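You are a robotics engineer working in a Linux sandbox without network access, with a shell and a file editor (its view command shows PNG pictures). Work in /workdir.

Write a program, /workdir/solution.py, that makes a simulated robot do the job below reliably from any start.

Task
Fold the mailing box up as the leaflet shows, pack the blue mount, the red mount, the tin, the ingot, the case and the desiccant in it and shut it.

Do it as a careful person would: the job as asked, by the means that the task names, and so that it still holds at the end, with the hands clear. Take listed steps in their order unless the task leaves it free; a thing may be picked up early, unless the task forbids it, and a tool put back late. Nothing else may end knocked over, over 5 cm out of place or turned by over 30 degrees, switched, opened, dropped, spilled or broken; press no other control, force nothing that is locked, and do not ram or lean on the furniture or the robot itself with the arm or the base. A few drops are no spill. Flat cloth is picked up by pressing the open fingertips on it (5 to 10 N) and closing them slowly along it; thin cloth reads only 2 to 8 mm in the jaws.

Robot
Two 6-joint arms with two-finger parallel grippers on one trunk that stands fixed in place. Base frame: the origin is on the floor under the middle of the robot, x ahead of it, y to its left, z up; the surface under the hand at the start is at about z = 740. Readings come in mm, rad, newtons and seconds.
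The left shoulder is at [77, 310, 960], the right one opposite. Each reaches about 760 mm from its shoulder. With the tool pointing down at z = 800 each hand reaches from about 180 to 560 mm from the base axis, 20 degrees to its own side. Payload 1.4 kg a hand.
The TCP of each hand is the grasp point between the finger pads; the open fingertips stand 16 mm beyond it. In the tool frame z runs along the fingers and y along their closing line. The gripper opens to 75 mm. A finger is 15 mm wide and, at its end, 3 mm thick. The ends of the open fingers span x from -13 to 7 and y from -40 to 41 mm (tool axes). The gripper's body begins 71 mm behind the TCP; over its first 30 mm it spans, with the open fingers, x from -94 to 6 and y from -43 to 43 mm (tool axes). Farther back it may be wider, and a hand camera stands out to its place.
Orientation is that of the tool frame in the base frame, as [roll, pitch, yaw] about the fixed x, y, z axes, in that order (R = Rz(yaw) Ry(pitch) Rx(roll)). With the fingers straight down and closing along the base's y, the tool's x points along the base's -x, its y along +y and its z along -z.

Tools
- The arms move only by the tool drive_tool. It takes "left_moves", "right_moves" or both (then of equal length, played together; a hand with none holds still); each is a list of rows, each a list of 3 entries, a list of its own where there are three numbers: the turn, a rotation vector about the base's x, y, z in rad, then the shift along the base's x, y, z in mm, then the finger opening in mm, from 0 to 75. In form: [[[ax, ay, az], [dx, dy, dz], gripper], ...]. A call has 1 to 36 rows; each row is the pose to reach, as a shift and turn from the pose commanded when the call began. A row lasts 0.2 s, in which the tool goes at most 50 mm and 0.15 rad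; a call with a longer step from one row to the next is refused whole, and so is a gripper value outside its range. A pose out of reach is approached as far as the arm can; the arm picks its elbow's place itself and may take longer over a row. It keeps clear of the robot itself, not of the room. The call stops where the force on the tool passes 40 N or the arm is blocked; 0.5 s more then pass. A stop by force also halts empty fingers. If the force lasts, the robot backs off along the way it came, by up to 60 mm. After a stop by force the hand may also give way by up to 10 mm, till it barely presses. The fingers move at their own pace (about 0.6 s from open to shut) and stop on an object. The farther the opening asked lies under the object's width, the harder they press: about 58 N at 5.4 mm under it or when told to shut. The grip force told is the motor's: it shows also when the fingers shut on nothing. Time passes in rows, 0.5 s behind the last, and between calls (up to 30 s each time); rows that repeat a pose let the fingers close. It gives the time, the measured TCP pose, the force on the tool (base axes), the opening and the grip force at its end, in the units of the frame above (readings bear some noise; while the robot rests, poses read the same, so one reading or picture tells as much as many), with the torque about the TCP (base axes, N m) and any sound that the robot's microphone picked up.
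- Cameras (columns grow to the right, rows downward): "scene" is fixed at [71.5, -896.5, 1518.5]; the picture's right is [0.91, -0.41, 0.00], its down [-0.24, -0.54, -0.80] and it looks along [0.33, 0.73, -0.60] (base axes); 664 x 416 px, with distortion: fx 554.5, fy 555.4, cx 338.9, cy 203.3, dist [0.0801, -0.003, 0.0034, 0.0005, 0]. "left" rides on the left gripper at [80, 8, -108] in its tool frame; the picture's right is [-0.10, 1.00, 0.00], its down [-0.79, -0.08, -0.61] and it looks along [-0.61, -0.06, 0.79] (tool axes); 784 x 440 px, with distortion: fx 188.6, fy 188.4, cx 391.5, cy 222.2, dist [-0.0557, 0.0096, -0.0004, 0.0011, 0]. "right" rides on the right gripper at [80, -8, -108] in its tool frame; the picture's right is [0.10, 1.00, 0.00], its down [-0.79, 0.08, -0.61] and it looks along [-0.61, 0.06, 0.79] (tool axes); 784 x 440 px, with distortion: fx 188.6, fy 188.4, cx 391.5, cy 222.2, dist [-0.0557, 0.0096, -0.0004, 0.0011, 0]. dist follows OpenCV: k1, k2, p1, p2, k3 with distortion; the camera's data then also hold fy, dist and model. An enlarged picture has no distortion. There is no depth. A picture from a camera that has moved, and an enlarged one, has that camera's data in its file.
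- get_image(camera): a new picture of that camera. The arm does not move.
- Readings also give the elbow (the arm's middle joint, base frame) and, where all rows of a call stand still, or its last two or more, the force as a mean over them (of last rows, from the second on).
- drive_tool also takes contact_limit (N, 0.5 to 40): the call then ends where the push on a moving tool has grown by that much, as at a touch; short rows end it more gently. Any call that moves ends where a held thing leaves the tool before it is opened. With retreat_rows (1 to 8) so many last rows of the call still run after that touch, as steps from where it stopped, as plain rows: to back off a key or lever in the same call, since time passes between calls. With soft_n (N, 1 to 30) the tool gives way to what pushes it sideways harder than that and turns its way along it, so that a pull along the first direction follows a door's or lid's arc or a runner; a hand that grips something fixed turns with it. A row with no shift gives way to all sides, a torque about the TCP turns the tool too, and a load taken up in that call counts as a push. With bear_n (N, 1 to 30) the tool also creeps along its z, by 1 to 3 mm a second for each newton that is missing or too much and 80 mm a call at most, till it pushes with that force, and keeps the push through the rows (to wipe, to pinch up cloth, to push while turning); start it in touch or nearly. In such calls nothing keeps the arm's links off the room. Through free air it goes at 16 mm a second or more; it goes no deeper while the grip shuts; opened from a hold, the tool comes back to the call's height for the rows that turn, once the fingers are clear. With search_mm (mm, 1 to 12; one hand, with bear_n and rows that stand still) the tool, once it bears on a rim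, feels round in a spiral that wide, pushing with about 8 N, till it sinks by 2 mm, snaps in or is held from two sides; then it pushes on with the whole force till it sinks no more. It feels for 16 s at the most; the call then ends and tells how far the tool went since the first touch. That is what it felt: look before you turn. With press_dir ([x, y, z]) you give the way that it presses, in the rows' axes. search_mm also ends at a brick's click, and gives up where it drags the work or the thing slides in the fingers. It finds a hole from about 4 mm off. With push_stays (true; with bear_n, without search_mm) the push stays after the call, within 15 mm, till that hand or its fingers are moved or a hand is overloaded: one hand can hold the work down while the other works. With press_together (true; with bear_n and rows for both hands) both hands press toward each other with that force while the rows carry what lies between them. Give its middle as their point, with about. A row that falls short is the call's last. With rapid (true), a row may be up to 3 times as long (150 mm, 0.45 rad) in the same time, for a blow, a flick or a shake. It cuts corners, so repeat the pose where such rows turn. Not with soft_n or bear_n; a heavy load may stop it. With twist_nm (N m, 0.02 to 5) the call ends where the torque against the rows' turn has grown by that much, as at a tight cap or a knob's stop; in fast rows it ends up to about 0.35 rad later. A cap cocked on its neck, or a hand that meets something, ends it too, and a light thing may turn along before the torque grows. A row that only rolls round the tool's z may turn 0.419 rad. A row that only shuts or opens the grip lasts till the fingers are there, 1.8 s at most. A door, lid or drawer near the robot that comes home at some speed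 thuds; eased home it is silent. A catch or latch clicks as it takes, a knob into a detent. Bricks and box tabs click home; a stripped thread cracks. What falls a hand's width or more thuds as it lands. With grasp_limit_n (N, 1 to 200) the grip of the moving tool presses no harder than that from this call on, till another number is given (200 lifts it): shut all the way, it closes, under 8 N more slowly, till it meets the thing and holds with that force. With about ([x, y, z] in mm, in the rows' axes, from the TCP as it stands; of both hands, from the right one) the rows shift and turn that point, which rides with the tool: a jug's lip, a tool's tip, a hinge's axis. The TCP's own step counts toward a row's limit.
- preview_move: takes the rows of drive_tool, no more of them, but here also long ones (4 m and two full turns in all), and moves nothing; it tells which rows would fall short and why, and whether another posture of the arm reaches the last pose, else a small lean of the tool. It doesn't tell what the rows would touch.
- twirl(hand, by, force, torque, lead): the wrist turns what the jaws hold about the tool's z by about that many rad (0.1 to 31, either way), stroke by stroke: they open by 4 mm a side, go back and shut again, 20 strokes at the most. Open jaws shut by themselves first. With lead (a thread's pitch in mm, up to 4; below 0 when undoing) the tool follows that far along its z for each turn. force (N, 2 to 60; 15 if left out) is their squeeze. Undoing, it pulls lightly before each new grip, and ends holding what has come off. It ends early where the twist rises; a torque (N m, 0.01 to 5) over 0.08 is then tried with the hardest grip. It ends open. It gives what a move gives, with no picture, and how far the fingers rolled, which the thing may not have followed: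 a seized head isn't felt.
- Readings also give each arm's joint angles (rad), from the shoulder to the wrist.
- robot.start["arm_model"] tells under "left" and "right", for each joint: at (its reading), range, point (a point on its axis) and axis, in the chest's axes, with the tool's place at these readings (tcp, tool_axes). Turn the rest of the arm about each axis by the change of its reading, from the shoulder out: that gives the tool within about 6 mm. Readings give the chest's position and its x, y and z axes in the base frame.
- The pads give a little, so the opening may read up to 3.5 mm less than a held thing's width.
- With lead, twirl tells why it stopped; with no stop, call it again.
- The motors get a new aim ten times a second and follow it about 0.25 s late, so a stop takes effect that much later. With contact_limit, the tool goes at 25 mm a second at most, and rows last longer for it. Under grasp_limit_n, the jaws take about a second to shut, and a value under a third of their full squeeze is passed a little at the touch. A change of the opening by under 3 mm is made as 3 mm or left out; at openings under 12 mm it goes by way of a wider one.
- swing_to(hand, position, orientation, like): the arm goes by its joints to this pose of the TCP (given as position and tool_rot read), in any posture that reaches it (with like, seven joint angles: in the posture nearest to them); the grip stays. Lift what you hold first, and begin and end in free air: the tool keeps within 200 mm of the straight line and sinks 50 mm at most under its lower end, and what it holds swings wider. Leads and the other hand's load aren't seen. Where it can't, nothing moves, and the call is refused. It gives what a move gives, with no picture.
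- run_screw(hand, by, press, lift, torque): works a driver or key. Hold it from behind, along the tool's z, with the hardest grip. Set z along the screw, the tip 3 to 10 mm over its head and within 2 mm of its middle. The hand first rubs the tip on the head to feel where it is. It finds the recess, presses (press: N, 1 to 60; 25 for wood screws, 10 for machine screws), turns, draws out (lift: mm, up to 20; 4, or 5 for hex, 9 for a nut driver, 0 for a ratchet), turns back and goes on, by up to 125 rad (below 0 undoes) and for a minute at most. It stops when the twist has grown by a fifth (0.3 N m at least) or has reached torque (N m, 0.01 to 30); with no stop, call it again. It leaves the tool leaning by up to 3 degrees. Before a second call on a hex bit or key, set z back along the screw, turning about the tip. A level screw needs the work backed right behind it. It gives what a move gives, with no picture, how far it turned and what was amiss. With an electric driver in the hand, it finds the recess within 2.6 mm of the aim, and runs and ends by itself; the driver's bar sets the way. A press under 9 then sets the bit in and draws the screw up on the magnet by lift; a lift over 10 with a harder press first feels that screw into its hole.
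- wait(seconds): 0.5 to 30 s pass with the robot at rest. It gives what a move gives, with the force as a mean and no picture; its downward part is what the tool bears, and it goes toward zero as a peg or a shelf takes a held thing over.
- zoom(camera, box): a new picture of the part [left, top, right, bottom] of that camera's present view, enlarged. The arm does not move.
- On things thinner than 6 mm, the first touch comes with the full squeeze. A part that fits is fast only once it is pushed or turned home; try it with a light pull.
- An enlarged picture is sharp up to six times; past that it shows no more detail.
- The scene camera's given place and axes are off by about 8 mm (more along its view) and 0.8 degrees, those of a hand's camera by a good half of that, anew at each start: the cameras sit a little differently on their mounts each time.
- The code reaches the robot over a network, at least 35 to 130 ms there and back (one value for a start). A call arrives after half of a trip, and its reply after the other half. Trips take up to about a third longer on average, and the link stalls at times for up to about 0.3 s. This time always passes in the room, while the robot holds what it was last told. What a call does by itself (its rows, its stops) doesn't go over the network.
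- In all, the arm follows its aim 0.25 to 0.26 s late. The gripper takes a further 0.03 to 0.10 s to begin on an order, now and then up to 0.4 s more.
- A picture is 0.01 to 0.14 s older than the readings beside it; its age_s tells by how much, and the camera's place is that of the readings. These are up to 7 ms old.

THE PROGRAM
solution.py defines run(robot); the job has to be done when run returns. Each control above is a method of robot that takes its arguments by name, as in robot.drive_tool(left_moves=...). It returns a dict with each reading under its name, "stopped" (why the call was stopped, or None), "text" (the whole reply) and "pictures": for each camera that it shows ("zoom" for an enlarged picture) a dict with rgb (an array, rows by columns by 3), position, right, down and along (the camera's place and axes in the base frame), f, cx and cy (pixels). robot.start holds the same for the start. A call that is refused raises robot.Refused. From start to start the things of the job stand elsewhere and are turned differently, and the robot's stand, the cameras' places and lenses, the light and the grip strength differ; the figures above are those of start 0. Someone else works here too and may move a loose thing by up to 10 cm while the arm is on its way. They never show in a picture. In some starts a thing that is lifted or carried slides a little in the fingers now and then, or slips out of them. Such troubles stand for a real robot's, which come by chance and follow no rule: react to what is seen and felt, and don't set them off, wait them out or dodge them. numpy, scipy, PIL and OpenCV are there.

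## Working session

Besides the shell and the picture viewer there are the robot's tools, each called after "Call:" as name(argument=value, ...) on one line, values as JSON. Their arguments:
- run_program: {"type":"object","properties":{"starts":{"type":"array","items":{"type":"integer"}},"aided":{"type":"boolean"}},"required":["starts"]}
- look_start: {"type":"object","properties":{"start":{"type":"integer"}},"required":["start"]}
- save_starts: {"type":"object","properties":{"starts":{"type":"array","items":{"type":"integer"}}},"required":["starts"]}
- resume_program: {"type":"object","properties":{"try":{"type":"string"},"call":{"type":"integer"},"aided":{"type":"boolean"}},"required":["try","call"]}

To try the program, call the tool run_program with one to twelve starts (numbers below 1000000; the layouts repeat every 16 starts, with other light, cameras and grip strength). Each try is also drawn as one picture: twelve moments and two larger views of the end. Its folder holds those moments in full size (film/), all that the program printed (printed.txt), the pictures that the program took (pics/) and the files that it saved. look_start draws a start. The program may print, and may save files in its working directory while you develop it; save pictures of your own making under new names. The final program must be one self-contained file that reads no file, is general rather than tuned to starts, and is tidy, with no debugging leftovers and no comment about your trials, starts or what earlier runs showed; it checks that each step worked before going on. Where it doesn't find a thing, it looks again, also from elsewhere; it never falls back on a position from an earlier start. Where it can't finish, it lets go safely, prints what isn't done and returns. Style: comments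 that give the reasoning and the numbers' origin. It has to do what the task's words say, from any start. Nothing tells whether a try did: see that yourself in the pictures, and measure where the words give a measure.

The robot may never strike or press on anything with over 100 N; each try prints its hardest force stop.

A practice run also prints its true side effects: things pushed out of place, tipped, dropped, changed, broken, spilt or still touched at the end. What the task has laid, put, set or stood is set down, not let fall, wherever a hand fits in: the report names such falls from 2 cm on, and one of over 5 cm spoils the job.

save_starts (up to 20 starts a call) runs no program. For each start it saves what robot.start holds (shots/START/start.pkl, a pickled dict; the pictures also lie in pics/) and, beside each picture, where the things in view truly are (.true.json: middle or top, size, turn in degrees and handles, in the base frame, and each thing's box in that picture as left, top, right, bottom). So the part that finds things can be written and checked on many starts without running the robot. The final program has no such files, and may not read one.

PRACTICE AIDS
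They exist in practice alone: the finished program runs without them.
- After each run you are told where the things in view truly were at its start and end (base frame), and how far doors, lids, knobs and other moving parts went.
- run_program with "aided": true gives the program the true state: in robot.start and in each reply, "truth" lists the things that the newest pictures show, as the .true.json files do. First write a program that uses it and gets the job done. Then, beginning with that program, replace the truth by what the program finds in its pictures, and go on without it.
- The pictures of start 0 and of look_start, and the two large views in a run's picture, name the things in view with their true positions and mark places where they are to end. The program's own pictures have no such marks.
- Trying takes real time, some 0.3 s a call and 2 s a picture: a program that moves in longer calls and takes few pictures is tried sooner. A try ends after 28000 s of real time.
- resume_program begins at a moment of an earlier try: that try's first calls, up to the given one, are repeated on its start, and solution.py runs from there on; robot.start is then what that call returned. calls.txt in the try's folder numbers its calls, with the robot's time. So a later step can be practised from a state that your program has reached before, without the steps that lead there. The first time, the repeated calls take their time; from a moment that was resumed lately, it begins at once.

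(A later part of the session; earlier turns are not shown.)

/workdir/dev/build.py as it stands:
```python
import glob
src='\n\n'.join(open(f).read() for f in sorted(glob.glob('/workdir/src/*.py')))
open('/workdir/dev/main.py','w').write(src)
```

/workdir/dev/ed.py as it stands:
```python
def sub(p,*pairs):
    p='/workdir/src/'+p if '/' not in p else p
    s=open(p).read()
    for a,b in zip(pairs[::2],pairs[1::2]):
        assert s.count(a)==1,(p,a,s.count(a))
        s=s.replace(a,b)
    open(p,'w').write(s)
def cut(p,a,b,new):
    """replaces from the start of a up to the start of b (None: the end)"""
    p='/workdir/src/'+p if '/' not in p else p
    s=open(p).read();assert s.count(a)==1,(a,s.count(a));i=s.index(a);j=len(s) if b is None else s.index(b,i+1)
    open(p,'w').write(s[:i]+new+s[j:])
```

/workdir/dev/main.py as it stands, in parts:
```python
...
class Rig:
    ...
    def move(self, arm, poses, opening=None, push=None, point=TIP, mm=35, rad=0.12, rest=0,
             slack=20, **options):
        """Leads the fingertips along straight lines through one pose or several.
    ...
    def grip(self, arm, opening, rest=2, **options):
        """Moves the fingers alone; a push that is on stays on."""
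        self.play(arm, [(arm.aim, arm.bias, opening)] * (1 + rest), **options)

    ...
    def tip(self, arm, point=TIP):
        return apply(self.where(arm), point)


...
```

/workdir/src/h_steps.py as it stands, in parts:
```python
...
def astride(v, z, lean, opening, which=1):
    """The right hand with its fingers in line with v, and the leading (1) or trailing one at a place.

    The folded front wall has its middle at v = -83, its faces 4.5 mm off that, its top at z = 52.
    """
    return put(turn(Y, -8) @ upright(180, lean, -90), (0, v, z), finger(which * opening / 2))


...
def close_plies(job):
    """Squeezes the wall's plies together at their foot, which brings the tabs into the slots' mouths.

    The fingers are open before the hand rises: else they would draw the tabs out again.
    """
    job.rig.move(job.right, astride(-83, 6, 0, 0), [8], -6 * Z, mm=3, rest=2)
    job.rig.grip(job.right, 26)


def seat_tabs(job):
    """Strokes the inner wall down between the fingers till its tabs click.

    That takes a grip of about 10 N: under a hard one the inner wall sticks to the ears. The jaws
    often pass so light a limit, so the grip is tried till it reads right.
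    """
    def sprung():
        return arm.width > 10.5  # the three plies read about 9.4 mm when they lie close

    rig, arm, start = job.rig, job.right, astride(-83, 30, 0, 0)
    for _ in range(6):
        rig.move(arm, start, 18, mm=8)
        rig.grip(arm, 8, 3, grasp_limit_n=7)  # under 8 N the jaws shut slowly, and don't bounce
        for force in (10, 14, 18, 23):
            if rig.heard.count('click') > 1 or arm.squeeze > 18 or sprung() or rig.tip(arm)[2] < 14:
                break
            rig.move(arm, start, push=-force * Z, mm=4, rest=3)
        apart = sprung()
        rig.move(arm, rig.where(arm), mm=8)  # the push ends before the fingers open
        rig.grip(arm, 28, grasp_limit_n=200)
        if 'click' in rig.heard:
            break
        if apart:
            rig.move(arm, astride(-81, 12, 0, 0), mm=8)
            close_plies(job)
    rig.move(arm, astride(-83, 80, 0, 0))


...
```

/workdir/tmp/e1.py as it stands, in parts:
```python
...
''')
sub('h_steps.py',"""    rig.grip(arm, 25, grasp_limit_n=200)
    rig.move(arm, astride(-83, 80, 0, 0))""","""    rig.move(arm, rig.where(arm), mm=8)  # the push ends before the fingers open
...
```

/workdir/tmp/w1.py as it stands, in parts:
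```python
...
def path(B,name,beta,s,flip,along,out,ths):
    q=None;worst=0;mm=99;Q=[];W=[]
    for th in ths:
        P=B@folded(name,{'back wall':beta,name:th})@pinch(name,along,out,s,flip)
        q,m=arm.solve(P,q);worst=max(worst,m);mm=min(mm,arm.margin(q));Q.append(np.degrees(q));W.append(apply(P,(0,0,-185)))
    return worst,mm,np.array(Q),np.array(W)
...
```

```bash
cd /workdir && python3 - <<'E'
import sys; sys.path.insert(0,'dev')
from ed import *
sub('h_steps.py',"    job.rig.grip(job.right, 26)\n","    job.rig.move(job.right, astride(-83, 3, 0, 0), 26, mm=8, rest=2)\n",
"""            if rig.heard.count('click') > 1 or arm.squeeze > 18 or sprung() or rig.tip(arm)[2] < 14:
                break
            rig.move(arm, start, push=-force * Z, mm=4, rest=3)
""","""            if rig.heard.count('click') > 1 or sprung() or rig.tip(arm)[2] < 14:  # it has slid down
                break
            rig.move(arm, start, push=-force * Z, mm=4, rest=3)
            if arm.squeeze > 18 and force > 10:  # these strokes only keep the tabs in the mouths
                break
""")
E
python3 dev/build.py
for s in 208 217 218 219 215 211; do echo == $s; sed -n '/STEP pack/,/STEP shut/p' runs/106_start$s/log.txt | grep -B12 -A1 'TRANSFER.*False' | sed 's/  */ /g' | cut -c1-170 | grep -v 'view\|LOOK\|rest:'; done | head -120
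```

```text
== 208
[676 1203s] PLACED blue mount [-3. -4.] 0.92
[678 1210s] transfer:1335<pack_item r tip [ -76.9 -345.3 208.8] lag [ 2.4 -0.4 -1.2] o 75.0 g 0.1 F [1.8, 1.3, -0.7] m 12 
[679 1212s] spy:1271<transfer r tip [ 74.3 -272.5 164. ] lag [-1.8 -2.7 1.5] o 75.0 g 0.1 F [-11.3, -2.5, -2.8] m 36 
[680 1213s] spy:1271<transfer r tip [ 77.8 -271.7 92.9] lag [ 1.7 -1.8 3.5] o 75.0 g 0.1 F [-1.4, 0.0, 1.2] m 52 
[682 1214s] SPY True [('red ', array([1., 4.]))]
[683 1215s] transfer:1349<pack_item r tip [ 464.5 -228.4 783.1] lag [ 2.7 -0.3 2.3] o 59.8 g 0.1 F [-0.2, -1.0, 2.7] m 63 
[684 1217s] transfer:1350<pack_item r tip [ 463.6 -228.9 748.8] lag [ 1.9 -0.8 3. ] o 59.8 g 0.1 F [-0.2, -0.4, 2.4] m 68 
[685 1220s] transfer:1351<pack_item r tip [ 463.4 -228.2 747.7] lag [ 1.6 -0.1 1.9] o 0.0 g 28.9 F [-0.1, -0.4, -0.7] m 68 
[686 1222s] transfer:1365<pack_item r tip [ 54.9 -274.8 7.4] lag [ 1.6 -0.1 1.5] o 59.8 g 0.0 F [0.7, 0.8, -0.3] m 68 
[687 1223s] transfer:1366<pack_item r tip [ 54.1 -274.2 82.2] lag [-0.8 0.6 -2.8] o 59.8 g 0.0 F [-0.2, -0.7, -2.0] m 55 
[687 1223s] TRANSFER red mount False [ 462. -228. 740.]
[688 1224s] survey:1191<pack_item r tip [ 53.5 -273.9 158.8] lag [-1.4 0.9 -3.7] o 59.8 g 0.1 F [-0.9, -0.1, -2.7] m 39 
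--
[734 1297s] spy:1271<transfer r tip [ 14.9 -188.1 82.6] lag [ 2.3 -1.4 3.6] o 74.4 g 0.1 F [0.3, 1.5, 3.6] m 26 
[736 1298s] SPY True [('tin', array([1., 2.]))]
[737 1299s] transfer:1349<pack_item r tip [ 394.9 -153.5 775.7] lag [-1.3 -0. -3.3] o 67.6 g 0.0 F [6.9, 3.1, -1.1] m 37 
[738 1300s] transfer:1350<pack_item r tip [ 397.1 -153.1 746.8] lag [1. 0.4 2.8] o 67.6 g 0.1 F [-0.1, 1.1, 1.1] m 43 
[739 1302s] transfer:1351<pack_item r tip [ 396.9 -153.2 746. ] lag [0.7 0.3 2. ] o 46.5 g 28.3 F [1.2, 0.5, 0.4] m 43 
[740 1304s] convey:1294<transfer r tip [ 394.6 -154. 772. ] lag [-1.5 -0.5 -6. ] o 46.5 g 28.8 F [1.7, 0.2, -2.5] m 38 
[741 1307s] convey:1300<transfer r tip [344.6 -98.4 777.3] lag [-0.7 -3.3 -3.7] o 46.5 g 28.1 F [4.5, 1.4, -1.3] m 40 
[742 1309s] convey:1301<transfer r tip [347.7 1.8 808.9] lag [ 2.2 -85.8 2.9] o 30.4 g 0.1 F [1.7, 1.8, -1.1] m 31 stopped in row 7 (right hand): the held thing left the 
[742 1309s] RAISE row 7 (right hand): the held thing left the tool; the commanded pose is now the measured one play:318 move:360 convey:1301 transfer:1354
[743 1311s] transfer:1358<pack_item r tip [347.3 1. 808.9] lag [-0.4 -0.8 0. ] o 0.0 g 0.1 F [-5.6, -4.0, -0.6] m 30 
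[744 1312s] transfer:1365<pack_item r tip [-57.3 -43.3 68.9] lag [0. 0. 0.1] o 67.9 g 0.1 F [0.8, 0.4, -0.6] m 31 
[745 1313s] transfer:1366<pack_item r tip [-59.1 -44.5 80.4] lag [-1.7 -1.1 -4.6] o 67.9 g 0.1 F [4.8, 3.7, -1.9] m 28 
[745 1313s] TRANSFER tin False [ 397. -153. 740.]
[746 1314s] survey:1191<pack_item r tip [-59.1 -43.7 157.8] lag [-1.8 -0.3 -4.5] o 67.9 g 0.0 F [-2.8, -1.5, -3.3] m 13 
== 217
[680 1233s] PLACED blue mount [ 0. -2.] 0.92
[682 1240s] transfer:1335<pack_item r tip [ -78.4 -342.3 209.9] lag [ 3.6 0.7 -0.1] o 74.5 g 0.1 F [2.7, 0.0, 1.0] m 14 
[683 1243s] spy:1271<transfer r tip [ -98.2 -254.6 164.8] lag [-0.5 -2. 0.7] o 74.5 g 0.1 F [-0.9, 0.7, 0.7] m 24 
[684 1244s] spy:1271<transfer r tip [ -97.7 -253.5 80.3] lag [-0. -1. 1.3] o 74.5 g 0.1 F [1.2, 0.7, 1.4] m 44 
[686 1245s] SPY True [('red ', array([17., 3.]))]
[687 1246s] transfer:1349<pack_item r tip [ 297.4 -228.4 780.6] lag [1.1 2.3 1.6] o 59.6 g 0.0 F [1.6, 1.0, 3.7] m 43 
[688 1248s] transfer:1350<pack_item r tip [ 296.1 -230.4 746.2] lag [-0.2 0.3 2.2] o 59.6 g 0.1 F [-1.3, 0.6, 2.0] m 40 
[689 1251s] transfer:1351<pack_item r tip [ 295.8 -231.3 745.9] lag [-0.5 -0.6 1.9] o 0.0 g 16.7 F [-0.6, 0.4, 1.2] m 41 
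[690 1253s] transfer:1365<pack_item r tip [-113.4 -273.1 5.7] lag [ 0.5 -0.3 1.7] o 60.5 g 0.1 F [-0.1, 0.0, 1.7] m 41 
[691 1254s] transfer:1366<pack_item r tip [-115. -273.7 84.9] lag [-1.5 -0.6 -0.1] o 60.5 g 0.1 F [5.5, 3.2, -3.2] m 44 
[691 1254s] TRANSFER red mount False [ 297. -230. 740.]
[692 1255s] survey:1191<pack_item r tip [-115. -273. 162.6] lag [-1.5 0.1 -1.5] o 60.5 g 0.0 F [-1.0, -0.3, -2.4] m 25 
== 218
[686 1204s] PLACED blue mount [ 2. -2.] 0.91
[688 1211s] transfer:1335<pack_item r tip [ -81.4 -341.9 209.8] lag [ 2.8 1.7 -0.2] o 74.9 g 0.1 F [2.0, 0.3, 0.1] m 17 
[689 1212s] spy:1271<transfer r tip [ -87.1 -403.1 167.4] lag [2.6 0.6 2.1] o 74.9 g 0.1 F [0.4, 0.8, 3.2] m 26 
[690 1214s] spy:1271<transfer r tip [ -88.3 -404.1 81.5] lag [ 1.4 -0.4 2.5] o 74.9 g 0.1 F [5.1, -2.2, 1.2] m 45 
[692 1215s] SPY True [('red ', array([-14., 3.]))]
[693 1216s] transfer:1349<pack_item r tip [ 300.4 -354.1 780.1] lag [ 0.4 -2.3 1.1] o 59.8 g 0.1 F [4.5, -0.7, -2.5] m 48 
[694 1218s] transfer:1350<pack_item r tip [ 301. -352. 745.6] lag [ 1. -0.2 1.6] o 59.8 g 0.2 F [-0.8, -0.6, 2.1] m 46 
[695 1221s] transfer:1351<pack_item r tip [ 299.7 -350.9 744. ] lag [-0.3 0.8 0. ] o 0.0 g 43.0 F [3.7, -1.5, -0.7] m 45 
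[696 1222s] transfer:1365<pack_item r tip [-116.1 -393.7 4.1] lag [-0.6 0.8 0.1] o 60.3 g 0.0 F [-0.4, 0.5, 0.7] m 45 
[697 1224s] transfer:1366<pack_item r tip [-118.4 -393.4 82.5] lag [-2.2 0.3 -2.5] o 60.3 g 0.1 F [0.4, -0.9, -5.0] m 47 
[697 1224s] TRANSFER red mount False [ 301. -352. 740.]
[698 1225s] survey:1191<pack_item r tip [-115.6 -394.2 162.7] lag [ 0.5 -0.5 -2.6] o 60.3 g 0.1 F [-5.0, 0.3, -3.0] m 28 
== 219
[750 1318s] PLACED ingot [-4. -4.] 0.75
[752 1325s] transfer:1335<pack_item r tip [ -80.6 -338.7 209.6] lag [-0.2 1.4 -0.4] o 74.8 g 0.0 F [2.3, 0.6, 0.3] m 12 
[753 1328s] spy:1271<transfer r tip [ 221.3 -241.7 169. ] lag [ 1.5 -2.7 2.5] o 74.8 g 0.0 F [15.4, 2.9, 2.6] m -2 
[754 1329s] spy:1271<transfer r tip [ 222.8 -238.3 98.1] lag [1.5 0.3 3.8] o 74.8 g 0.1 F [9.5, 1.8, 0.8] m 11 
[756 1330s] SPY True [('case', array([ 4., -5.]), -1)]
[757 1332s] transfer:1349<pack_item r tip [ 614.2 -190.6 778.7] lag [ 2.1 -0.5 -3.1] o 74.8 g 0.0 F [9.5, 2.7, -0.3] m 28 
[758 1333s] transfer:1350<pack_item r tip [ 613.9 -190.8 749.4] lag [ 1.8 -0.8 2.6] o 74.8 g 0.1 F [6.3, 2.1, -0.6] m 30 
[759 1337s] transfer:1351<pack_item r tip [ 613.6 -191.4 746.8] lag [ 1.4 -1.4 0. ] o 0.0 g 42.5 F [-3.3, -1.5, 0.4] m 31 
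[760 1338s] transfer:1365<pack_item r tip [ 204.2 -235.1 7.3] lag [ 1.2 -1.5 0.5] o 74.6 g 0.0 F [0.5, -0.4, -0.1] m 31 
[761 1340s] transfer:1366<pack_item r tip [ 204.2 -234.7 79.3] lag [ 0. 0.3 -5.7] o 74.6 g 0.0 F [-1.1, 0.0, -1.9] m 24 
[761 1340s] TRANSFER case False [ 612. -190. 740.]
[762 1341s] survey:1191<pack_item r tip [ 206.4 -233.8 168.8] lag [2.2 1.2 1.7] o 74.6 g 0.0 F [-3.7, -1.1, -0.2] m 1 
== 215
[647 1134s] look:981<pack_item l tip [-69.3 21.1 163.2] lag [ 0.7 1.1 -0. ] o 74.7 g 0.2 F [-7.3, 7.4, -2.9] m 17 
[650 1136s] look:981<pack_item l tip [ 99.7 17.7 165.1] lag [-3.6 -2.4 1.9] o 74.7 g 0.0 F [-10.2, 5.9, -3.7] m 17 
[652 1137s] PLACED tin [ 0. -2.] 0.76
[654 1145s] transfer:1335<pack_item r tip [ -74.5 -342.2 210.1] lag [-0.9 1.2 0.1] o 75.0 g 0.1 F [1.4, 0.4, 0.0] m 15 
[655 1148s] spy:1271<draw_near r tip [ 302.6 -271.5 166. ] lag [-1.2 -3.2 2.8] o 75.0 g 0.1 F [-12.7, -1.2, 0.5] m 35 
[656 1150s] spy:1271<draw_near r tip [ 303.8 -271.5 98.1] lag [-0. -3.2 4.1] o 75.0 g 0.0 F [6.3, -0.4, 0.5] m 35 
[658 1151s] SPY True [('ingo', array([9., 1.]), -2)]
[659 1152s] draw_near:1321<transfer r tip [ 302.4 -242.5 43. ] lag [ 0.3 -0.9 4. ] o 0.0 g 38.7 F [0.5, 0.6, 0.2] m 33 
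[660 1158s] draw_near:1322<transfer r tip [ 238.2 -248.3 11.4] lag [-4.5 2.4 -7.6] o 0.0 g 37.8 F [-4.5, -0.2, 0.1] m 33 
[661 1159s] draw_near:1324<transfer r tip [ 241.6 -248. 85.5] lag [-1.1 2.7 -3.5] o 0.0 g 38.3 F [-0.6, -0.1, -5.0] m 33 
[661 1159s] TRANSFER ingot False [ 705. -196. 740.]
[662 1160s] survey:1191<pack_item r tip [ 240.6 -248.4 159.6] lag [-2.2 2.3 -3.6] o 0.0 g 37.8 F [-1.0, 0.1, -3.6] m 34 
== 211
[729 1311s] look:981<pack_item l tip [-71.4 21.9 162.9] lag [-1.4 1.9 -0.2] o 74.9 g 0.0 F [6.4, -5.9, 1.3] m 16 
[732 1314s] look:981<pack_item l tip [ 98.3 20.3 164.4] lag [-4.7 0. 1.3] o 74.9 g 0.1 F [-12.9, 7.5, -3.5] m 17 
[734 1315s] PLACED case [ 3. -1.] 0.85
[736 1327s] transfer:1335<pack_item r tip [ -77.8 -340.7 208.9] lag [-0.1 1.7 -1.1] o 74.5 g 0.1 F [3.0, -0.1, 0.6] m 12 
[737 1331s] spy:1271<draw_near r tip [ 314.2 -192.7 165.5] lag [-0.4 -4.3 2.7] o 74.5 g 0.1 F [8.3, 2.8, -0.3] m 33 
[738 1333s] spy:1271<draw_near r tip [ 314.6 -190.9 104. ] lag [-0. -2.5 5.1] o 74.5 g 0.0 F [6.5, 2.7, 0.1] m 35 
[740 1334s] SPY True [('desi', array([ 8., -1.]))]
[741 1335s] draw_near:1321<transfer r tip [ 319.2 -211. 47.4] lag [-2. -0. 3.4] o 0.0 g 43.2 F [-4.7, -2.3, 2.9] m 34 
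[742 1341s] draw_near:1322<transfer r tip [ 264.3 -223.1 24.6] lag [ 2. -1.1 0.6] o 0.0 g 43.2 F [5.7, 1.5, -0.9] m 34 
[743 1343s] draw_near:1324<transfer r tip [ 260.9 -223.3 89.3] lag [-1.3 -1.2 -4.7] o 0.0 g 43.2 F [-4.0, -0.1, -4.5] m 34 
[743 1343s] TRANSFER desiccant False [ 727. -163. 740.]
[744 1344s] survey:1191<pack_item r tip [ 261.2 -222.4 158.1] lag [-1.1 -0.4 -4.8] o 0.0 g 43.2 F [-0.1, -0.4, -3.3] m 34 
```

```bash
cd /workdir && for s in 208 217 218 219; do echo == $s; sed -n '/STEP pack/,/STEP shut/p' runs/106_start$s/log.txt | grep 'TRANSFER\|SPY\|SURVEY\|PLACED' | sed 's/  */ /g; s/array//g; s/\[\([0-9]*\) [0-9]*s\]//' | grep -v SURVEY | cut -c1-60 | tr '\n' '|'; echo; done; grep -h 'TRANSFER.*False' -B8 runs/{098,102,106}*/log.txt | grep -c 'o 0.0 g'; grep -l 'convey.*left the tool' runs/{09,10}*/log.txt
```

```text
== 208
 SPY True [('blue', ([2., 5.]))]| TRANSFER blue mount True [458.1 91.2 743. ]| PLACED blue mount [-3. -4.] 0.92| SPY True [('red ', ([1., 4.]))]| TRANSFER red mount False [ 462. -228. 740.]| SPY True [('red ', ([1., 3.]))]| TRANSFER red mount True [404.4 89.9 743. ]| PLACED red mount [-1. -3.] 0.9| SPY True [('tin', ([1., 2.]))]| TRANSFER tin False [ 397. -153. 740.]| SPY True [('tin', ([1., 6.]))]| TRANSFER tin True [346.4 87.1 743. ]| PLACED tin [ 2. -2.] 0.85| SPY True [('ingo', ([3., 6.]), 0)]| TRANSFER ingot True [ 466. -132. 740.]| SPY True [('ingo', ([2., 4.]), 4)]| TRANSFER ingot True [456.3 20.6 743. ]| PLACED ingot [-5. -5.] 0.67| SPY True [('case', ([0., 3.]), 1)]| TRANSFER case True [406.9 21.6 743. ]| PLACED case [-1. -3.] 0.79| SPY True [('desi', ([5., 3.]))]| TRANSFER desiccant True [354.1 17.9 743. ]| PLACED desiccant [-2. -1.] 0.91|
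== 217
 SPY True [('blue', ([17., 6.]))]| TRANSFER blue mount True [ 271. -132. 740.]| SPY True [('blue', ([14., 4.]))]| TRANSFER blue mount True [454.1 90.7 743. ]| PLACED blue mount [ 0. -2.] 0.92| SPY True [('red ', ([17., 3.]))]| TRANSFER red mount False [ 297. -230. 740.]| SPY True [('red ', ([15., 8.]))]| TRANSFER red mount True [401.8 89. 743. ]| PLACED red mount [-3. -2.] 0.95| SPY True [('tin', ([18., 8.]))]| TRANSFER tin True [343.5 85. 743. ]| PLACED tin [ 2. -1.] 0.78| SPY True [('ingo', ([16., 6.]), 1)]| TRANSFER ingot True [456.3 20.8 743. ]| PLACED ingot [-3. -1.] 0.77| SPY True [('case', ([18., 7.]), -2)]| TRANSFER case True [406.5 20.9 743. ]| PLACED case [-2. -2.] 0.87| SPY True [('desi', ([17., 7.]))]| TRANSFER desiccant True [353.1 15.6 743. ]| PLACED desiccant [ 0. -2.] 0.95|
== 218
 SPY True [('blue', ([-14., 1.]))]| TRANSFER blue mount True [455.6 91.7 743. ]| PLACED blue mount [ 2. -2.] 0.91| SPY True [('red ', ([-14., 3.]))]| TRANSFER red mount False [ 301. -352. 740.]| SPY True [('red ', ([-12., 0.]))]| TRANSFER red mount True [403.6 89.7 743. ]| PLACED red mount [1. 0.] 0.93| SPY True [('tin', ([-13., 0.]))]| TRANSFER tin True [348.9 86.3 743. ]| PLACED tin [ 2. -1.] 0.69| SPY True [('ingo', ([-14., 2.]), 0)]| TRANSFER ingot True [457.4 21.7 743. ]| PLACED ingot [-3. -2.] 0.72| SPY True [('case', ([-12., 1.]), 0)]| TRANSFER case True [408.1 22.2 743. ]| PLACED case [ 0. -1.] 0.79| SPY True [('desi', ([-8., 2.]))]| TRANSFER desiccant True [353.6 16.2 743. ]| PLACED desiccant [-2. 2.] 0.89|
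== 219
 SPY True [('blue', ([ 1., -3.]))]| TRANSFER blue mount True [457.3 85.8 743. ]| PLACED blue mount [ 1. -2.] 0.9| SPY True [('red ', ([ 2., -4.]))]| TRANSFER red mount True [405.7 85.1 743. ]| PLACED red mount [-2. -2.] 0.94| SPY True [('tin', ([ 2., -3.]))]| TRANSFER tin True [347.6 83.5 743. ]| PLACED tin [ 0. -2.] 0.78| SPY True [('ingo', ([ 2., -4.]), -1)]| TRANSFER ingot True [458.8 16.6 743. ]| PLACED ingot [-4. -4.] 0.75| SPY True [('case', ([ 4., -5.]), -1)]| TRANSFER case False [ 612. -190. 740.]| SPY True [('case', ([ 3., -6.]), -1)]| TRANSFER case True [ 487. -195. 740.]| SPY True [('case', ([ 3., -3.]), 0)]| TRANSFER case True [409.5 17.1 743. ]| PLACED case [ 1. -2.] 0.84| SPY True [('desi', ([ 2., -3.]))]| TRANSFER desiccant True [356.5 12.9 743. ]| PLACED desiccant [ 0. -1.] 0.92|
42
runs/093_start139/log.txt
runs/093_start141/log.txt
runs/098_start114/log.txt
runs/098_start151/log.txt
runs/102_start174/log.txt
runs/106_start208/log.txt
```

```bash
cd /workdir && python3 dev/build.py && wc -l dev/main.py && cat solution.py && cat dev/cfg.py && ls runs | tail -5
```

```text
2107 dev/main.py
import sys, traceback
sys.path.insert(0,'/workdir/dev')
def run(robot):
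    import exp
    exp.run(robot)
FILM=[]
TOL=8
NEXT='end'
CAMS=[]
def steps(m,S,first): return S[first:]
106_start215
106_start216
106_start217
106_start218
106_start219
```

```bash
cd /workdir && cat src/z_run.py && cat src/h_steps.py
```

```text
# ---------------------------------------------------------------- the job

STEPS = [gauge, clear_way, fold_far_side, fold_near_side, fold_front_ears, crease_front_wall,
         fold_front_wall, fold_back_ears, fold_back_wall, fold_wings, fold_flap, pack, shut]


def do(job, step):
    """Each step goes by what it sees, so it can be begun anew where it has given up."""
    try:
        step(job)
    except Failed:
        job.let_go()
        step(job)


def run(robot):
    job = Job(robot)
    for i, step in enumerate(STEPS):
        try:
            do(job, step)
        except Failed as trouble:
            job.let_go()
            undone = ', '.join(step.__name__.replace('_', ' ') for step in STEPS[i:])
            print(f'Stopped, since {trouble}. Not done: {undone}.')
            break
    else:
        print('The box is folded, packed and shut.')
    for arm in (job.right, job.left):
        with contextlib.suppress(Failed):
            job.rest(arm)
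# ---------------------------------------------------------------- the leaflet's steps

# The places of the box, and the grips and leans of the hands, are chosen from the arms' model: they
# keep the wrists inside their ranges, and the hands off the robot, the leaflet and each other.
# A panel counts as folded from about 75 degrees on: the panels that follow push it square.
TRAY = (394, 120)  # where both hands reach the tray well


def lack(job):
    """The shift that the flat blank needs for the left hand to work on its far side.

    That side has to lie 55 mm clear of the leaflet, and within 445 mm of the arm's first axis.
    """
    x, y, _ = apply(job.box.pose, (120, 10, 0))
    goal = np.clip(y, 90, 330)
    reach = job.left.points[0, 0] + np.sqrt(445 ** 2 - (goal - job.left.points[0, 1]) ** 2)
    return np.array([np.clip(x, 420, min(reach, job.far - 55)) - x, goal - y, 0])


def fold_far_side(job):
    def act():
        if job.box.angles['far side'] < 58 and np.linalg.norm(lack(job)) > 16:
            drag(job, lack(job) + 10 * unit(lack(job)))
        else:
            stand_up(job, 'far', 20, 0, -1, job.spot(370, 187), job.spot(410, 187))

    job.look()
    repeat(job, 'the far side is not up', ['far side'], lambda: job.box.angles['far side'] > 76, act, 14)


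def fold_near_side(job):
    def act():
        bring(job, job.spot(420, 187), 25, 12)
        stand_up(job, 'near', -40, 30, 1, job.spot(385, 160, 27), job.spot(380, 166))

    repeat(job, 'the near side is not up', ['near side'], lambda: job.box.angles['near side'] > 76, act, 10)


def fold_front_ears(job):
    """The right hand holds the blank down meanwhile, by the end of the inner wall."""
    for side, u, holder in (('near', 60, upright(180, 45, -85)), ('far', -60, upright(155, 45, -100))):
        def act():
            bring(job, job.spot(380, 166), 20, 6)
            hold(job, job.right, (u, -165), holder, 8)
            turn_ear(job, side, 'front')
            unhold(job, job.right)

        name = side + ' front ear'
        repeat(job, f'the {name} is not folded', [name], lambda: job.box.angles[name] > 74, act)


def crease_front_wall(job):
    """Tips the tray over the front wall, which then stands off the table far enough for a finger."""
    def act():
        held = grab(job, 'near side', -35, 22, 32, 1)
        carry(job, held, job.spot(400, 170))
        tip_tray(job, 'front wall', held, 55)
        job.box.angles['front wall'] = spring_back(55)
        carry(job, held, job.spot(*TRAY))
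        release(job, job.left, held)

    repeat(job, 'the front wall is not creased', ['front wall'],
           lambda: job.box.angles['front wall'] > 19, act)


def astride(v, z, lean, opening, which=1):
    """The right hand with its fingers in line with v, and the leading (1) or trailing one at a place.

    The folded front wall has its middle at v = -83, its faces 4.5 mm off that, its top at z = 52.
    """
    return put(turn(Y, -8) @ upright(180, lean, -90), (0, v, z), finger(which * opening / 2))


def roll_front_wall(job):
    """One finger lifts the wall, bends its end over the ears and leads that down inside.

    It keeps near the free edge: on a short lever it would push the wall so hard that the ears
    swing in under the inner wall. The other finger comes down outside, so that closing the two
    lays the plies together.
    """
    rig, arm = job.rig, job.right

    def touch(wall, top, inner, out):
        """The v and z of a fingertip that lies on the inner wall's back, `out` from its crease."""
        M = folded('inner wall', {'front wall': wall, 'wall top': top, 'inner wall': inner})
        return apply(M, (0, -141.3 - out, 0))[1:] - (2.5 * max(sin(wall + top + inner), 0), 0)

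    def follow(way, mm):  # v, z, lean, opening, and the push along v and z
        rig.move(arm, [astride(*row[:4]) for row in way], [row[3] for row in way],
                 [np.array([0, *row[4:]]) for row in way], finger(way[-1][3] / 2), mm=mm, rad=0.05, rest=2)

    wall, top = job.box.angles['front wall'], max(job.box.angles['wall top'], 0)
    if job.box.angles['inner wall'] < 30:
        way = [(*touch(wall - 8 + t * (96 - wall), top + 5 * t, top / 6 + 4 * t, 22 + 9 * t),
                30 - 22 * t, 4 + 42 * t, 3 * t, 0) for t in np.linspace(0, 1, 5)]
        job.approach(arm, astride(way[0][0] - 45, way[0][1], 30, 4), 4)
        follow(way, 10)
        for angle in (12, 25, 42, 60, 78):  # round the wall's top
            if angle > top:
                follow([(*touch(91, angle, 11, 31), 5, 46, 5 * cos(angle + 18), -5.5 * sin(angle + 18))], 6)
    else:  # its end is curled from an earlier roll, so the other finger raises it by its outside
        job.approach(arm, astride(-140, 30, 48, 75, -1), 75)
        way = ((-125, 26, 48, 75), (-92, 32, 40, 70), (-91, 40, 20, 52), (-92, 42, 8, 44))
        rig.move(arm, [astride(*row, -1) for row in way], [row[3] for row in way], 3 * Y, mm=8, rad=0.05)
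    # The inner wall is led down on its arc, while the other finger stays outside at v = -94.
    for v, z, *push in ((-50, 43, -0.5, -7), (-52, 36, -0.5, -11), (-57, 28, 0, -13), (-62, 18, 0, -11)):
        follow([(v, z, 0, v + 94, *push)], 6)
        if rig.tip(arm)[2] < 15:
            break
    if rig.tip(arm)[2] > 27:
        raise Failed('the inner wall does not go down')
    close_plies(job)


def close_plies(job):
    """Squeezes the wall's plies together at their foot, which brings the tabs into the slots' mouths.

    The fingers are open before the hand rises: else they would draw the tabs out again.
    """
    job.rig.move(job.right, astride(-83, 6, 0, 0), [8], -6 * Z, mm=3, rest=2)
    job.rig.move(job.right, astride(-83, 3, 0, 0), 26, mm=8, rest=2)


def seat_tabs(job):
    """Strokes the inner wall down between the fingers till its tabs click.

    That takes a grip of about 10 N: under a hard one the inner wall sticks to the ears. The jaws
    often pass so light a limit, so the grip is tried till it reads right.
    """
    def sprung():
        return arm.width > 10.5  # the three plies read about 9.4 mm when they lie close

    rig, arm, start = job.rig, job.right, astride(-83, 30, 0, 0)
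    for _ in range(6):
        rig.move(arm, start, 18, mm=8)
        rig.grip(arm, 8, 3, grasp_limit_n=7)  # under 8 N the jaws shut slowly, and don't bounce
        for force in (10, 14, 18, 23):
            if rig.heard.count('click') > 1 or sprung() or rig.tip(arm)[2] < 14:  # it has slid down
                break
            rig.move(arm, start, push=-force * Z, mm=4, rest=3)
            if arm.squeeze > 18 and force > 10:  # these strokes only keep the tabs in the mouths
                break
        apart = sprung()
        rig.move(arm, rig.where(arm), mm=8)  # the push ends before the fingers open
        rig.grip(arm, 28, grasp_limit_n=200)
        if 'click' in rig.heard:
            break
        if apart:
            rig.move(arm, astride(-81, 12, 0, 0), mm=8)
            close_plies(job)
    rig.move(arm, astride(-83, 80, 0, 0))


def press_wall_top(job, u):
    """Presses the inner wall's tabs into the floor's slots."""
    rig, arm, top = job.rig, job.right, put(upright(270, 8, -130), (u, -82, 52))
    job.rest(job.left)
    job.approach(arm, shift(0, 0, 10) @ top, 50)
    rig.move(arm, [top] * 3, push=[-3 * Z, -10 * Z, -20 * Z], mm=8, rest=2)
    rig.move(arm, [top, shift(0, 0, 35) @ top], push=[-2 * Z, None])


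def fold_front_wall(job):
    def curl():
        """Finds how far a wall that has sprung open keeps the bends of an earlier roll."""
        views = job.look('front wall')
        boxes = [Box(job.box.pose, {**job.box.angles, 'wall top': top, 'inner wall': inner})
                 for top, inner in ((0, 0), (25, 4), (50, 8), (50, 36), (50, 64))]
        job.box = max(boxes, key=lambda box: scan(views, box, 'front wall'))

    def act():
        if job.box.angles['front wall'] < 80:
            if job.box.angles['wall top'] > 20:
                curl()
            bring(job, job.spot(*TRAY), 20, 6)
            hold(job, job.left, (0, 60), upright(175, 36, 90), 18)
            try:
                roll_front_wall(job)
            except Failed:
                job.box.angles.update({'front wall': 48, 'wall top': 50, 'inner wall': 8})  # it springs open
                raise
            job.box.angles.update({'front wall': 90, 'wall top': 81, 'inner wall': 99, 'near side': 89,
                                   'far side': 89, 'near front ear': 90, 'far front ear': 90})
            seat_tabs(job)
            unhold(job, job.left)
        else:  # the tabs stand in the slots' mouths, or beside them
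            press_wall_top(job, 0)
            if 'click' not in rig.heard:
                job.approach(job.right, astride(-83, 65, 0, 0), 50)
                rig.move(job.right, astride(-83, 30, 0, 0), mm=15)
                seat_tabs(job)
        for u in (-50, 50):  # over each of the two tabs
            if rig.heard.count('click') == 1:
                press_wall_top(job, u)

    rig = job.rig
    rig.heard = ''
    repeat(job, 'the front wall has not clicked home', ['front wall'],
           lambda: 'click' in rig.heard and job.box.angles['front wall'] > 80, act, 6)


def fold_back_ears(job):
    """The right hand stands against the front wall, so that the tray can't turn with the ear."""
    rig, stopper = job.rig, put(upright(270, 45, -95), (0, -94.5, 18))
    for side in ('near', 'far'):
        def act():
            bring(job, job.spot(*TRAY), 20, 6)
            job.approach(job.right, shift(0, -20, 0) @ stopper, 70)
            rig.move(job.right, stopper, mm=8)
            turn_ear(job, side, 'back')
            rig.move(job.right, shift(0, -25, 7) @ stopper)

        name = side + ' back ear'
        repeat(job, f'the {name} is not folded', [name], lambda: job.box.angles[name] > 74, act)


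def fold_back_wall(job):
    """The wall stays up by a third of the way, and holds the lid off the table."""
    def act():
        bring(job, job.spot(*TRAY), 20, 6)
        held = grab(job, 'near side', 35, 24, -18, 1)
        carry(job, held, job.spot(400, 95, 10))
        tip_tray(job, 'back wall', held, 84)
        job.box.angles['back wall'] = 30
        carry(job, held, job.spot(405, 70))
        release(job, job.left, held)

    repeat(job, 'the back wall is not folded', ['back wall'], lambda: job.box.angles['back wall'] > 20, act)


def fold_wings(job):
    """The wrist's range takes a wing half of the way; a second grip takes it past square."""
    square, turned = job.spot(405, 70), job.spot(405, 40, 13)
    # For each grip: the box's place, the pinch, and the angles at which the bend begins and ends.
    ways = {'near wing': ((square, (48, 28, 65, -1), 30, 105), (turned, (48, 28, 68, 1), 80, 157)),
            'far wing': ((turned, (48, 28, 90, -1), 0, 98), (turned, (35, 22, 40, 1), 75, 157))}
    for name, (start, finish) in ways.items():
        def act():
            place, *way = start if job.box.angles[name] < 40 else finish
            bring(job, place, 15, 4)
            bend(job, name, *way)

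        # A wing has to be square, or it would land on the side instead of inside it.
        repeat(job, f'the {name} is not folded', ['back wall', name],
               lambda: job.box.angles[name] > 86, act, 6)


def fold_flap(job):
    """The flap is only folded square: it is its spring that holds the lid shut."""
    def act():
        bring(job, job.spot(405, 40, 13), 25, 14)
        bend(job, 'flap', (0, 17, -15, -1), 0, 94)

    repeat(job, 'the flap is not folded', ['back wall', 'flap'], lambda: job.box.angles['flap'] > 40, act)


def inside(job, item, pose, margin=0):
    """Whether an item stands where neither the walls nor the lid's wings and flap will meet it.

    The wings come down at u = 91, the flap at v = -75, and the back ears stand at v = 82.
    """
    u, v, _ = apply(inv(job.box.pose), item.rim(pose)).T
    return min(89 - np.abs(u).max(), v.min() + 66, 80 - v.max()) > margin


def slot_for(job, item):
    """The item's slot, shifted if what is packed already leaves no room there for the fingers."""
    def worth(way):  # room beside it up to 12 mm, a short shift, and by all means clear of the walls
        pose = job.box.pose @ rigid(turn(Z, yaw), (u + way[0], v + way[1], CARD))
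        space = min([other.distance(item.rim(pose)).min() for other in job.items if other.packed] + [12])
        return space - 0.4 * np.hypot(*way) - 99 * (not inside(job, item, pose, 6)), pose

    u, v, yaw = item.slot
    return max(map(worth, itertools.product(range(-18, 19, 3), repeat=2)), key=lambda pair: pair[0])[1]


def pack_item(job, item):
    """Brings an item to its slot, by way of a handier place if it can't be taken well for that."""
    def best(choices):
        return max(((plan_grasp(job, item, goals)[0], goals) for goals in choices), key=lambda pair: pair[0])

    wanted, leeway = [9, -5], 14  # merits under which it is set aside first; how far off it may stand
    for _ in range(10):
        slot = slot_for(job, item)
        merit, goals = best([alike(item, slot)])
        if wanted and merit < wanted[0]:
            barred = grid(MAP_X, MAP_Y, TABLE)[..., 1] > job.box.pose[1, 3] - 175  # a hand's width before it
            other, places = best([[], *parking(job, item, barred)])
            if other > merit + 4:
                if transfer(job, item, places):
                    wanted.pop(0)
                else:
                    survey(job)
                continue
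        if transfer(job, item, goals):
            item.pose, quality = item.match(job.look(), *slot[:2, 3], CARD)
            item.packed = quality > 0.4 and inside(job, item, item.pose) and gap(item.pose, slot)[0] < leeway
            if item.packed:
                return
            leeway = np.inf
        survey(job)
    raise Failed(f'the {item.name} is not packed')


def pack(job):
    """The right hand packs; each thing is seen to stand in its slot before the next is taken."""
    bring(job, job.spot(403, 45), 20, 7)
    for item in job.items:
        if not item.packed:
            pack_item(job, item)


def sweep_lid(job):
    """The left hand brings the lid over, and holds it with the flap well above the front wall.

    While the lid is steep, the fingertip keeps to one spot of it: sliding, it would drag the box.
    """
    rig, wall, lid = job.rig, job.box.angles['back wall'], job.box.angles['lid']

    def behind(wall, lid, opening=75, out=139):  # a fingertip on the lid's back, `out` from its crease
        lean = np.interp(wall + lid, [30, 90, 135, 155], [35, 20, 14, 35])
        place = apply(folded('lid', {'back wall': wall, 'lid': lid}), (0, 134.3 + out, 0))
        return put(turn(Y, -15) @ upright(180, lean, 90), place, finger(opening / 2))

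    # The push would shift the box, so the right hand stands against its front wall.
    stopper = astride(-91.5, 25, 45, 0)
    job.approach(job.right, shift(0, -25, 5) @ stopper, 0)
    rig.move(job.right, stopper, mm=8)
    job.approach(job.left, behind(wall, lid) @ shift(0, 18, -65), 75)
    way = [behind(a, lid) for a in np.linspace(wall, 90, 7)]
    rig.move(job.left, [way[0] @ shift(0, 18, 0)] + way, mm=22)
    rig.move(job.left, [behind(88, a) for a in np.linspace(lid, max(lid, 50), 7)[1:]], push=-Z, mm=22)
    rig.move(job.left, [behind(88, 60, 50, 120), behind(88, 67, 0, 100)], [50, 0], -Z, finger(0), mm=8)
    job.box.angles.update({'back wall': 88, 'lid': 67})


def tuck_flap(job):
    """A fingertip folds the flap under and draws it down; the pad's friction is ample for that.

    The other finger hovers over the lid, which it would hold down if the first one slid.
    """
    def on_flap(lid, flap, out, lean):
        """The trailing fingertip on the flap's back, `out` from its crease."""
        M = folded('flap', {'back wall': 88, 'lid': lid, 'flap': flap})
        return astride(*apply(M, (0, 297.6 + out, 0))[1:], lean, 75, -1)

    rig, arm, leading, trailing = job.rig, job.right, finger(37.5), finger(-37.5)
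    first = on_flap(67, 53, 16, 38)  # the flap has sprung back to 53 degrees
    rig.move(arm, [astride(-140, 55, 45, 0), astride(-160, 140, 45, 0)], mm=25)
    rig.move(arm, [shift(0, -10, 25) @ first, shift(0, 0, 9) @ first], 75, point=trailing, mm=15)
    rig.steer(arm, shift(0, 0, 6) @ first)
    rig.steer(arm, shift(0, 0, -2) @ on_flap(70, 56, 16, 38))
    # The left hand's shut fingers, set on the table, bear the push from behind.
    brace = put(turn(Y, -8) @ upright(180, 14, 90), (0, 95, 0))
    down = [shift(0, v, z) @ brace for v, z in ((25, 95), (15, 12), (0, 5))]
    rig.move(job.left, [shift(0, 20, 20) @ rig.where(job.left)] + down, mm=25)
    rig.steer(job.left, shift(0, 0, 4) @ brace)
    rig.move(job.left, brace, push=-12 * Z, mm=5)
    # The flap is folded past square, with a push that grows as its spring does.
    way = ((70, 58, 16, 18, 0.5), (70, 72, 18, 18, 2.5), (71, 88, 20, 18, 4), (73, 102, 21, 17, 5))
    rig.move(arm, [on_flap(*row[:4]) for row in way], push=[row[4] * Y - 1.5 * Z for row in way],
             point=trailing, mm=5)
    # Its edge, some 14 mm under the fingertip, has to pass the inner wall at v = -78.
    for v, z in ((-63, 75), (-64, 66), (-65, 58), (-67, 49)):
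        rig.steer(arm, astride(v, z, 15, 75, -1))
    # The hand rights itself, so that the other finger takes the lid over.
    rig.move(arm, [astride(-1, 63, 8, 75), astride(-12, 58, 1, 75)], push=[Y - 3 * Z, -3 * Z],
             point=leading, mm=5)
    press_lid(job)
    rig.move(job.left, [brace, shift(0, 20, 20) @ brace], mm=15)


def press_lid(job):
    """Presses the lid home. On a flap that is outside, it stops 12 mm higher."""
    rig, arm, leading = job.rig, job.right, finger(37.5)
    rig.move(arm, [astride(-45, z, -6, 75) for z in (52, 50)], push=[-2 * Z, -4 * Z], point=leading,
             mm=6, rest=2)
    if rig.tip(arm, leading)[2] > 56:
        raise Failed('the lid does not go home')
    rig.wait(6)  # the creases set meanwhile
    rig.move(arm, shift(0, 0, 30) @ rig.where(arm), mm=8)
    job.box.angles.update({'back wall': 88, 'lid': 92, 'flap': 86, 'near wing': 90, 'far wing': 90,
                           'near back ear': 90, 'far back ear': 90})


def shut(job):
    """The last look, with both hands off, tells whether the lid stays down."""
    def lid():
        """180 when the lid lies level; the flap is inside from 166 on."""
        return job.box.angles['back wall'] + job.box.angles['lid']

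    def act():
        try:
            if lid() > 166:
                job.rest(job.left)
                job.approach(job.right, astride(-45, 95, -6, 75), 75)
                press_lid(job)
            else:
                sweep_lid(job)
                tuck_flap(job)
        except Failed:
            job.box.angles.update({'back wall': 65, 'lid': 48})  # where it springs back to
            raise

    job.look('back wall', 'lid')
    repeat(job, 'the lid is not shut', ['back wall', 'lid'], lambda: lid() > 172, act, 5)
```

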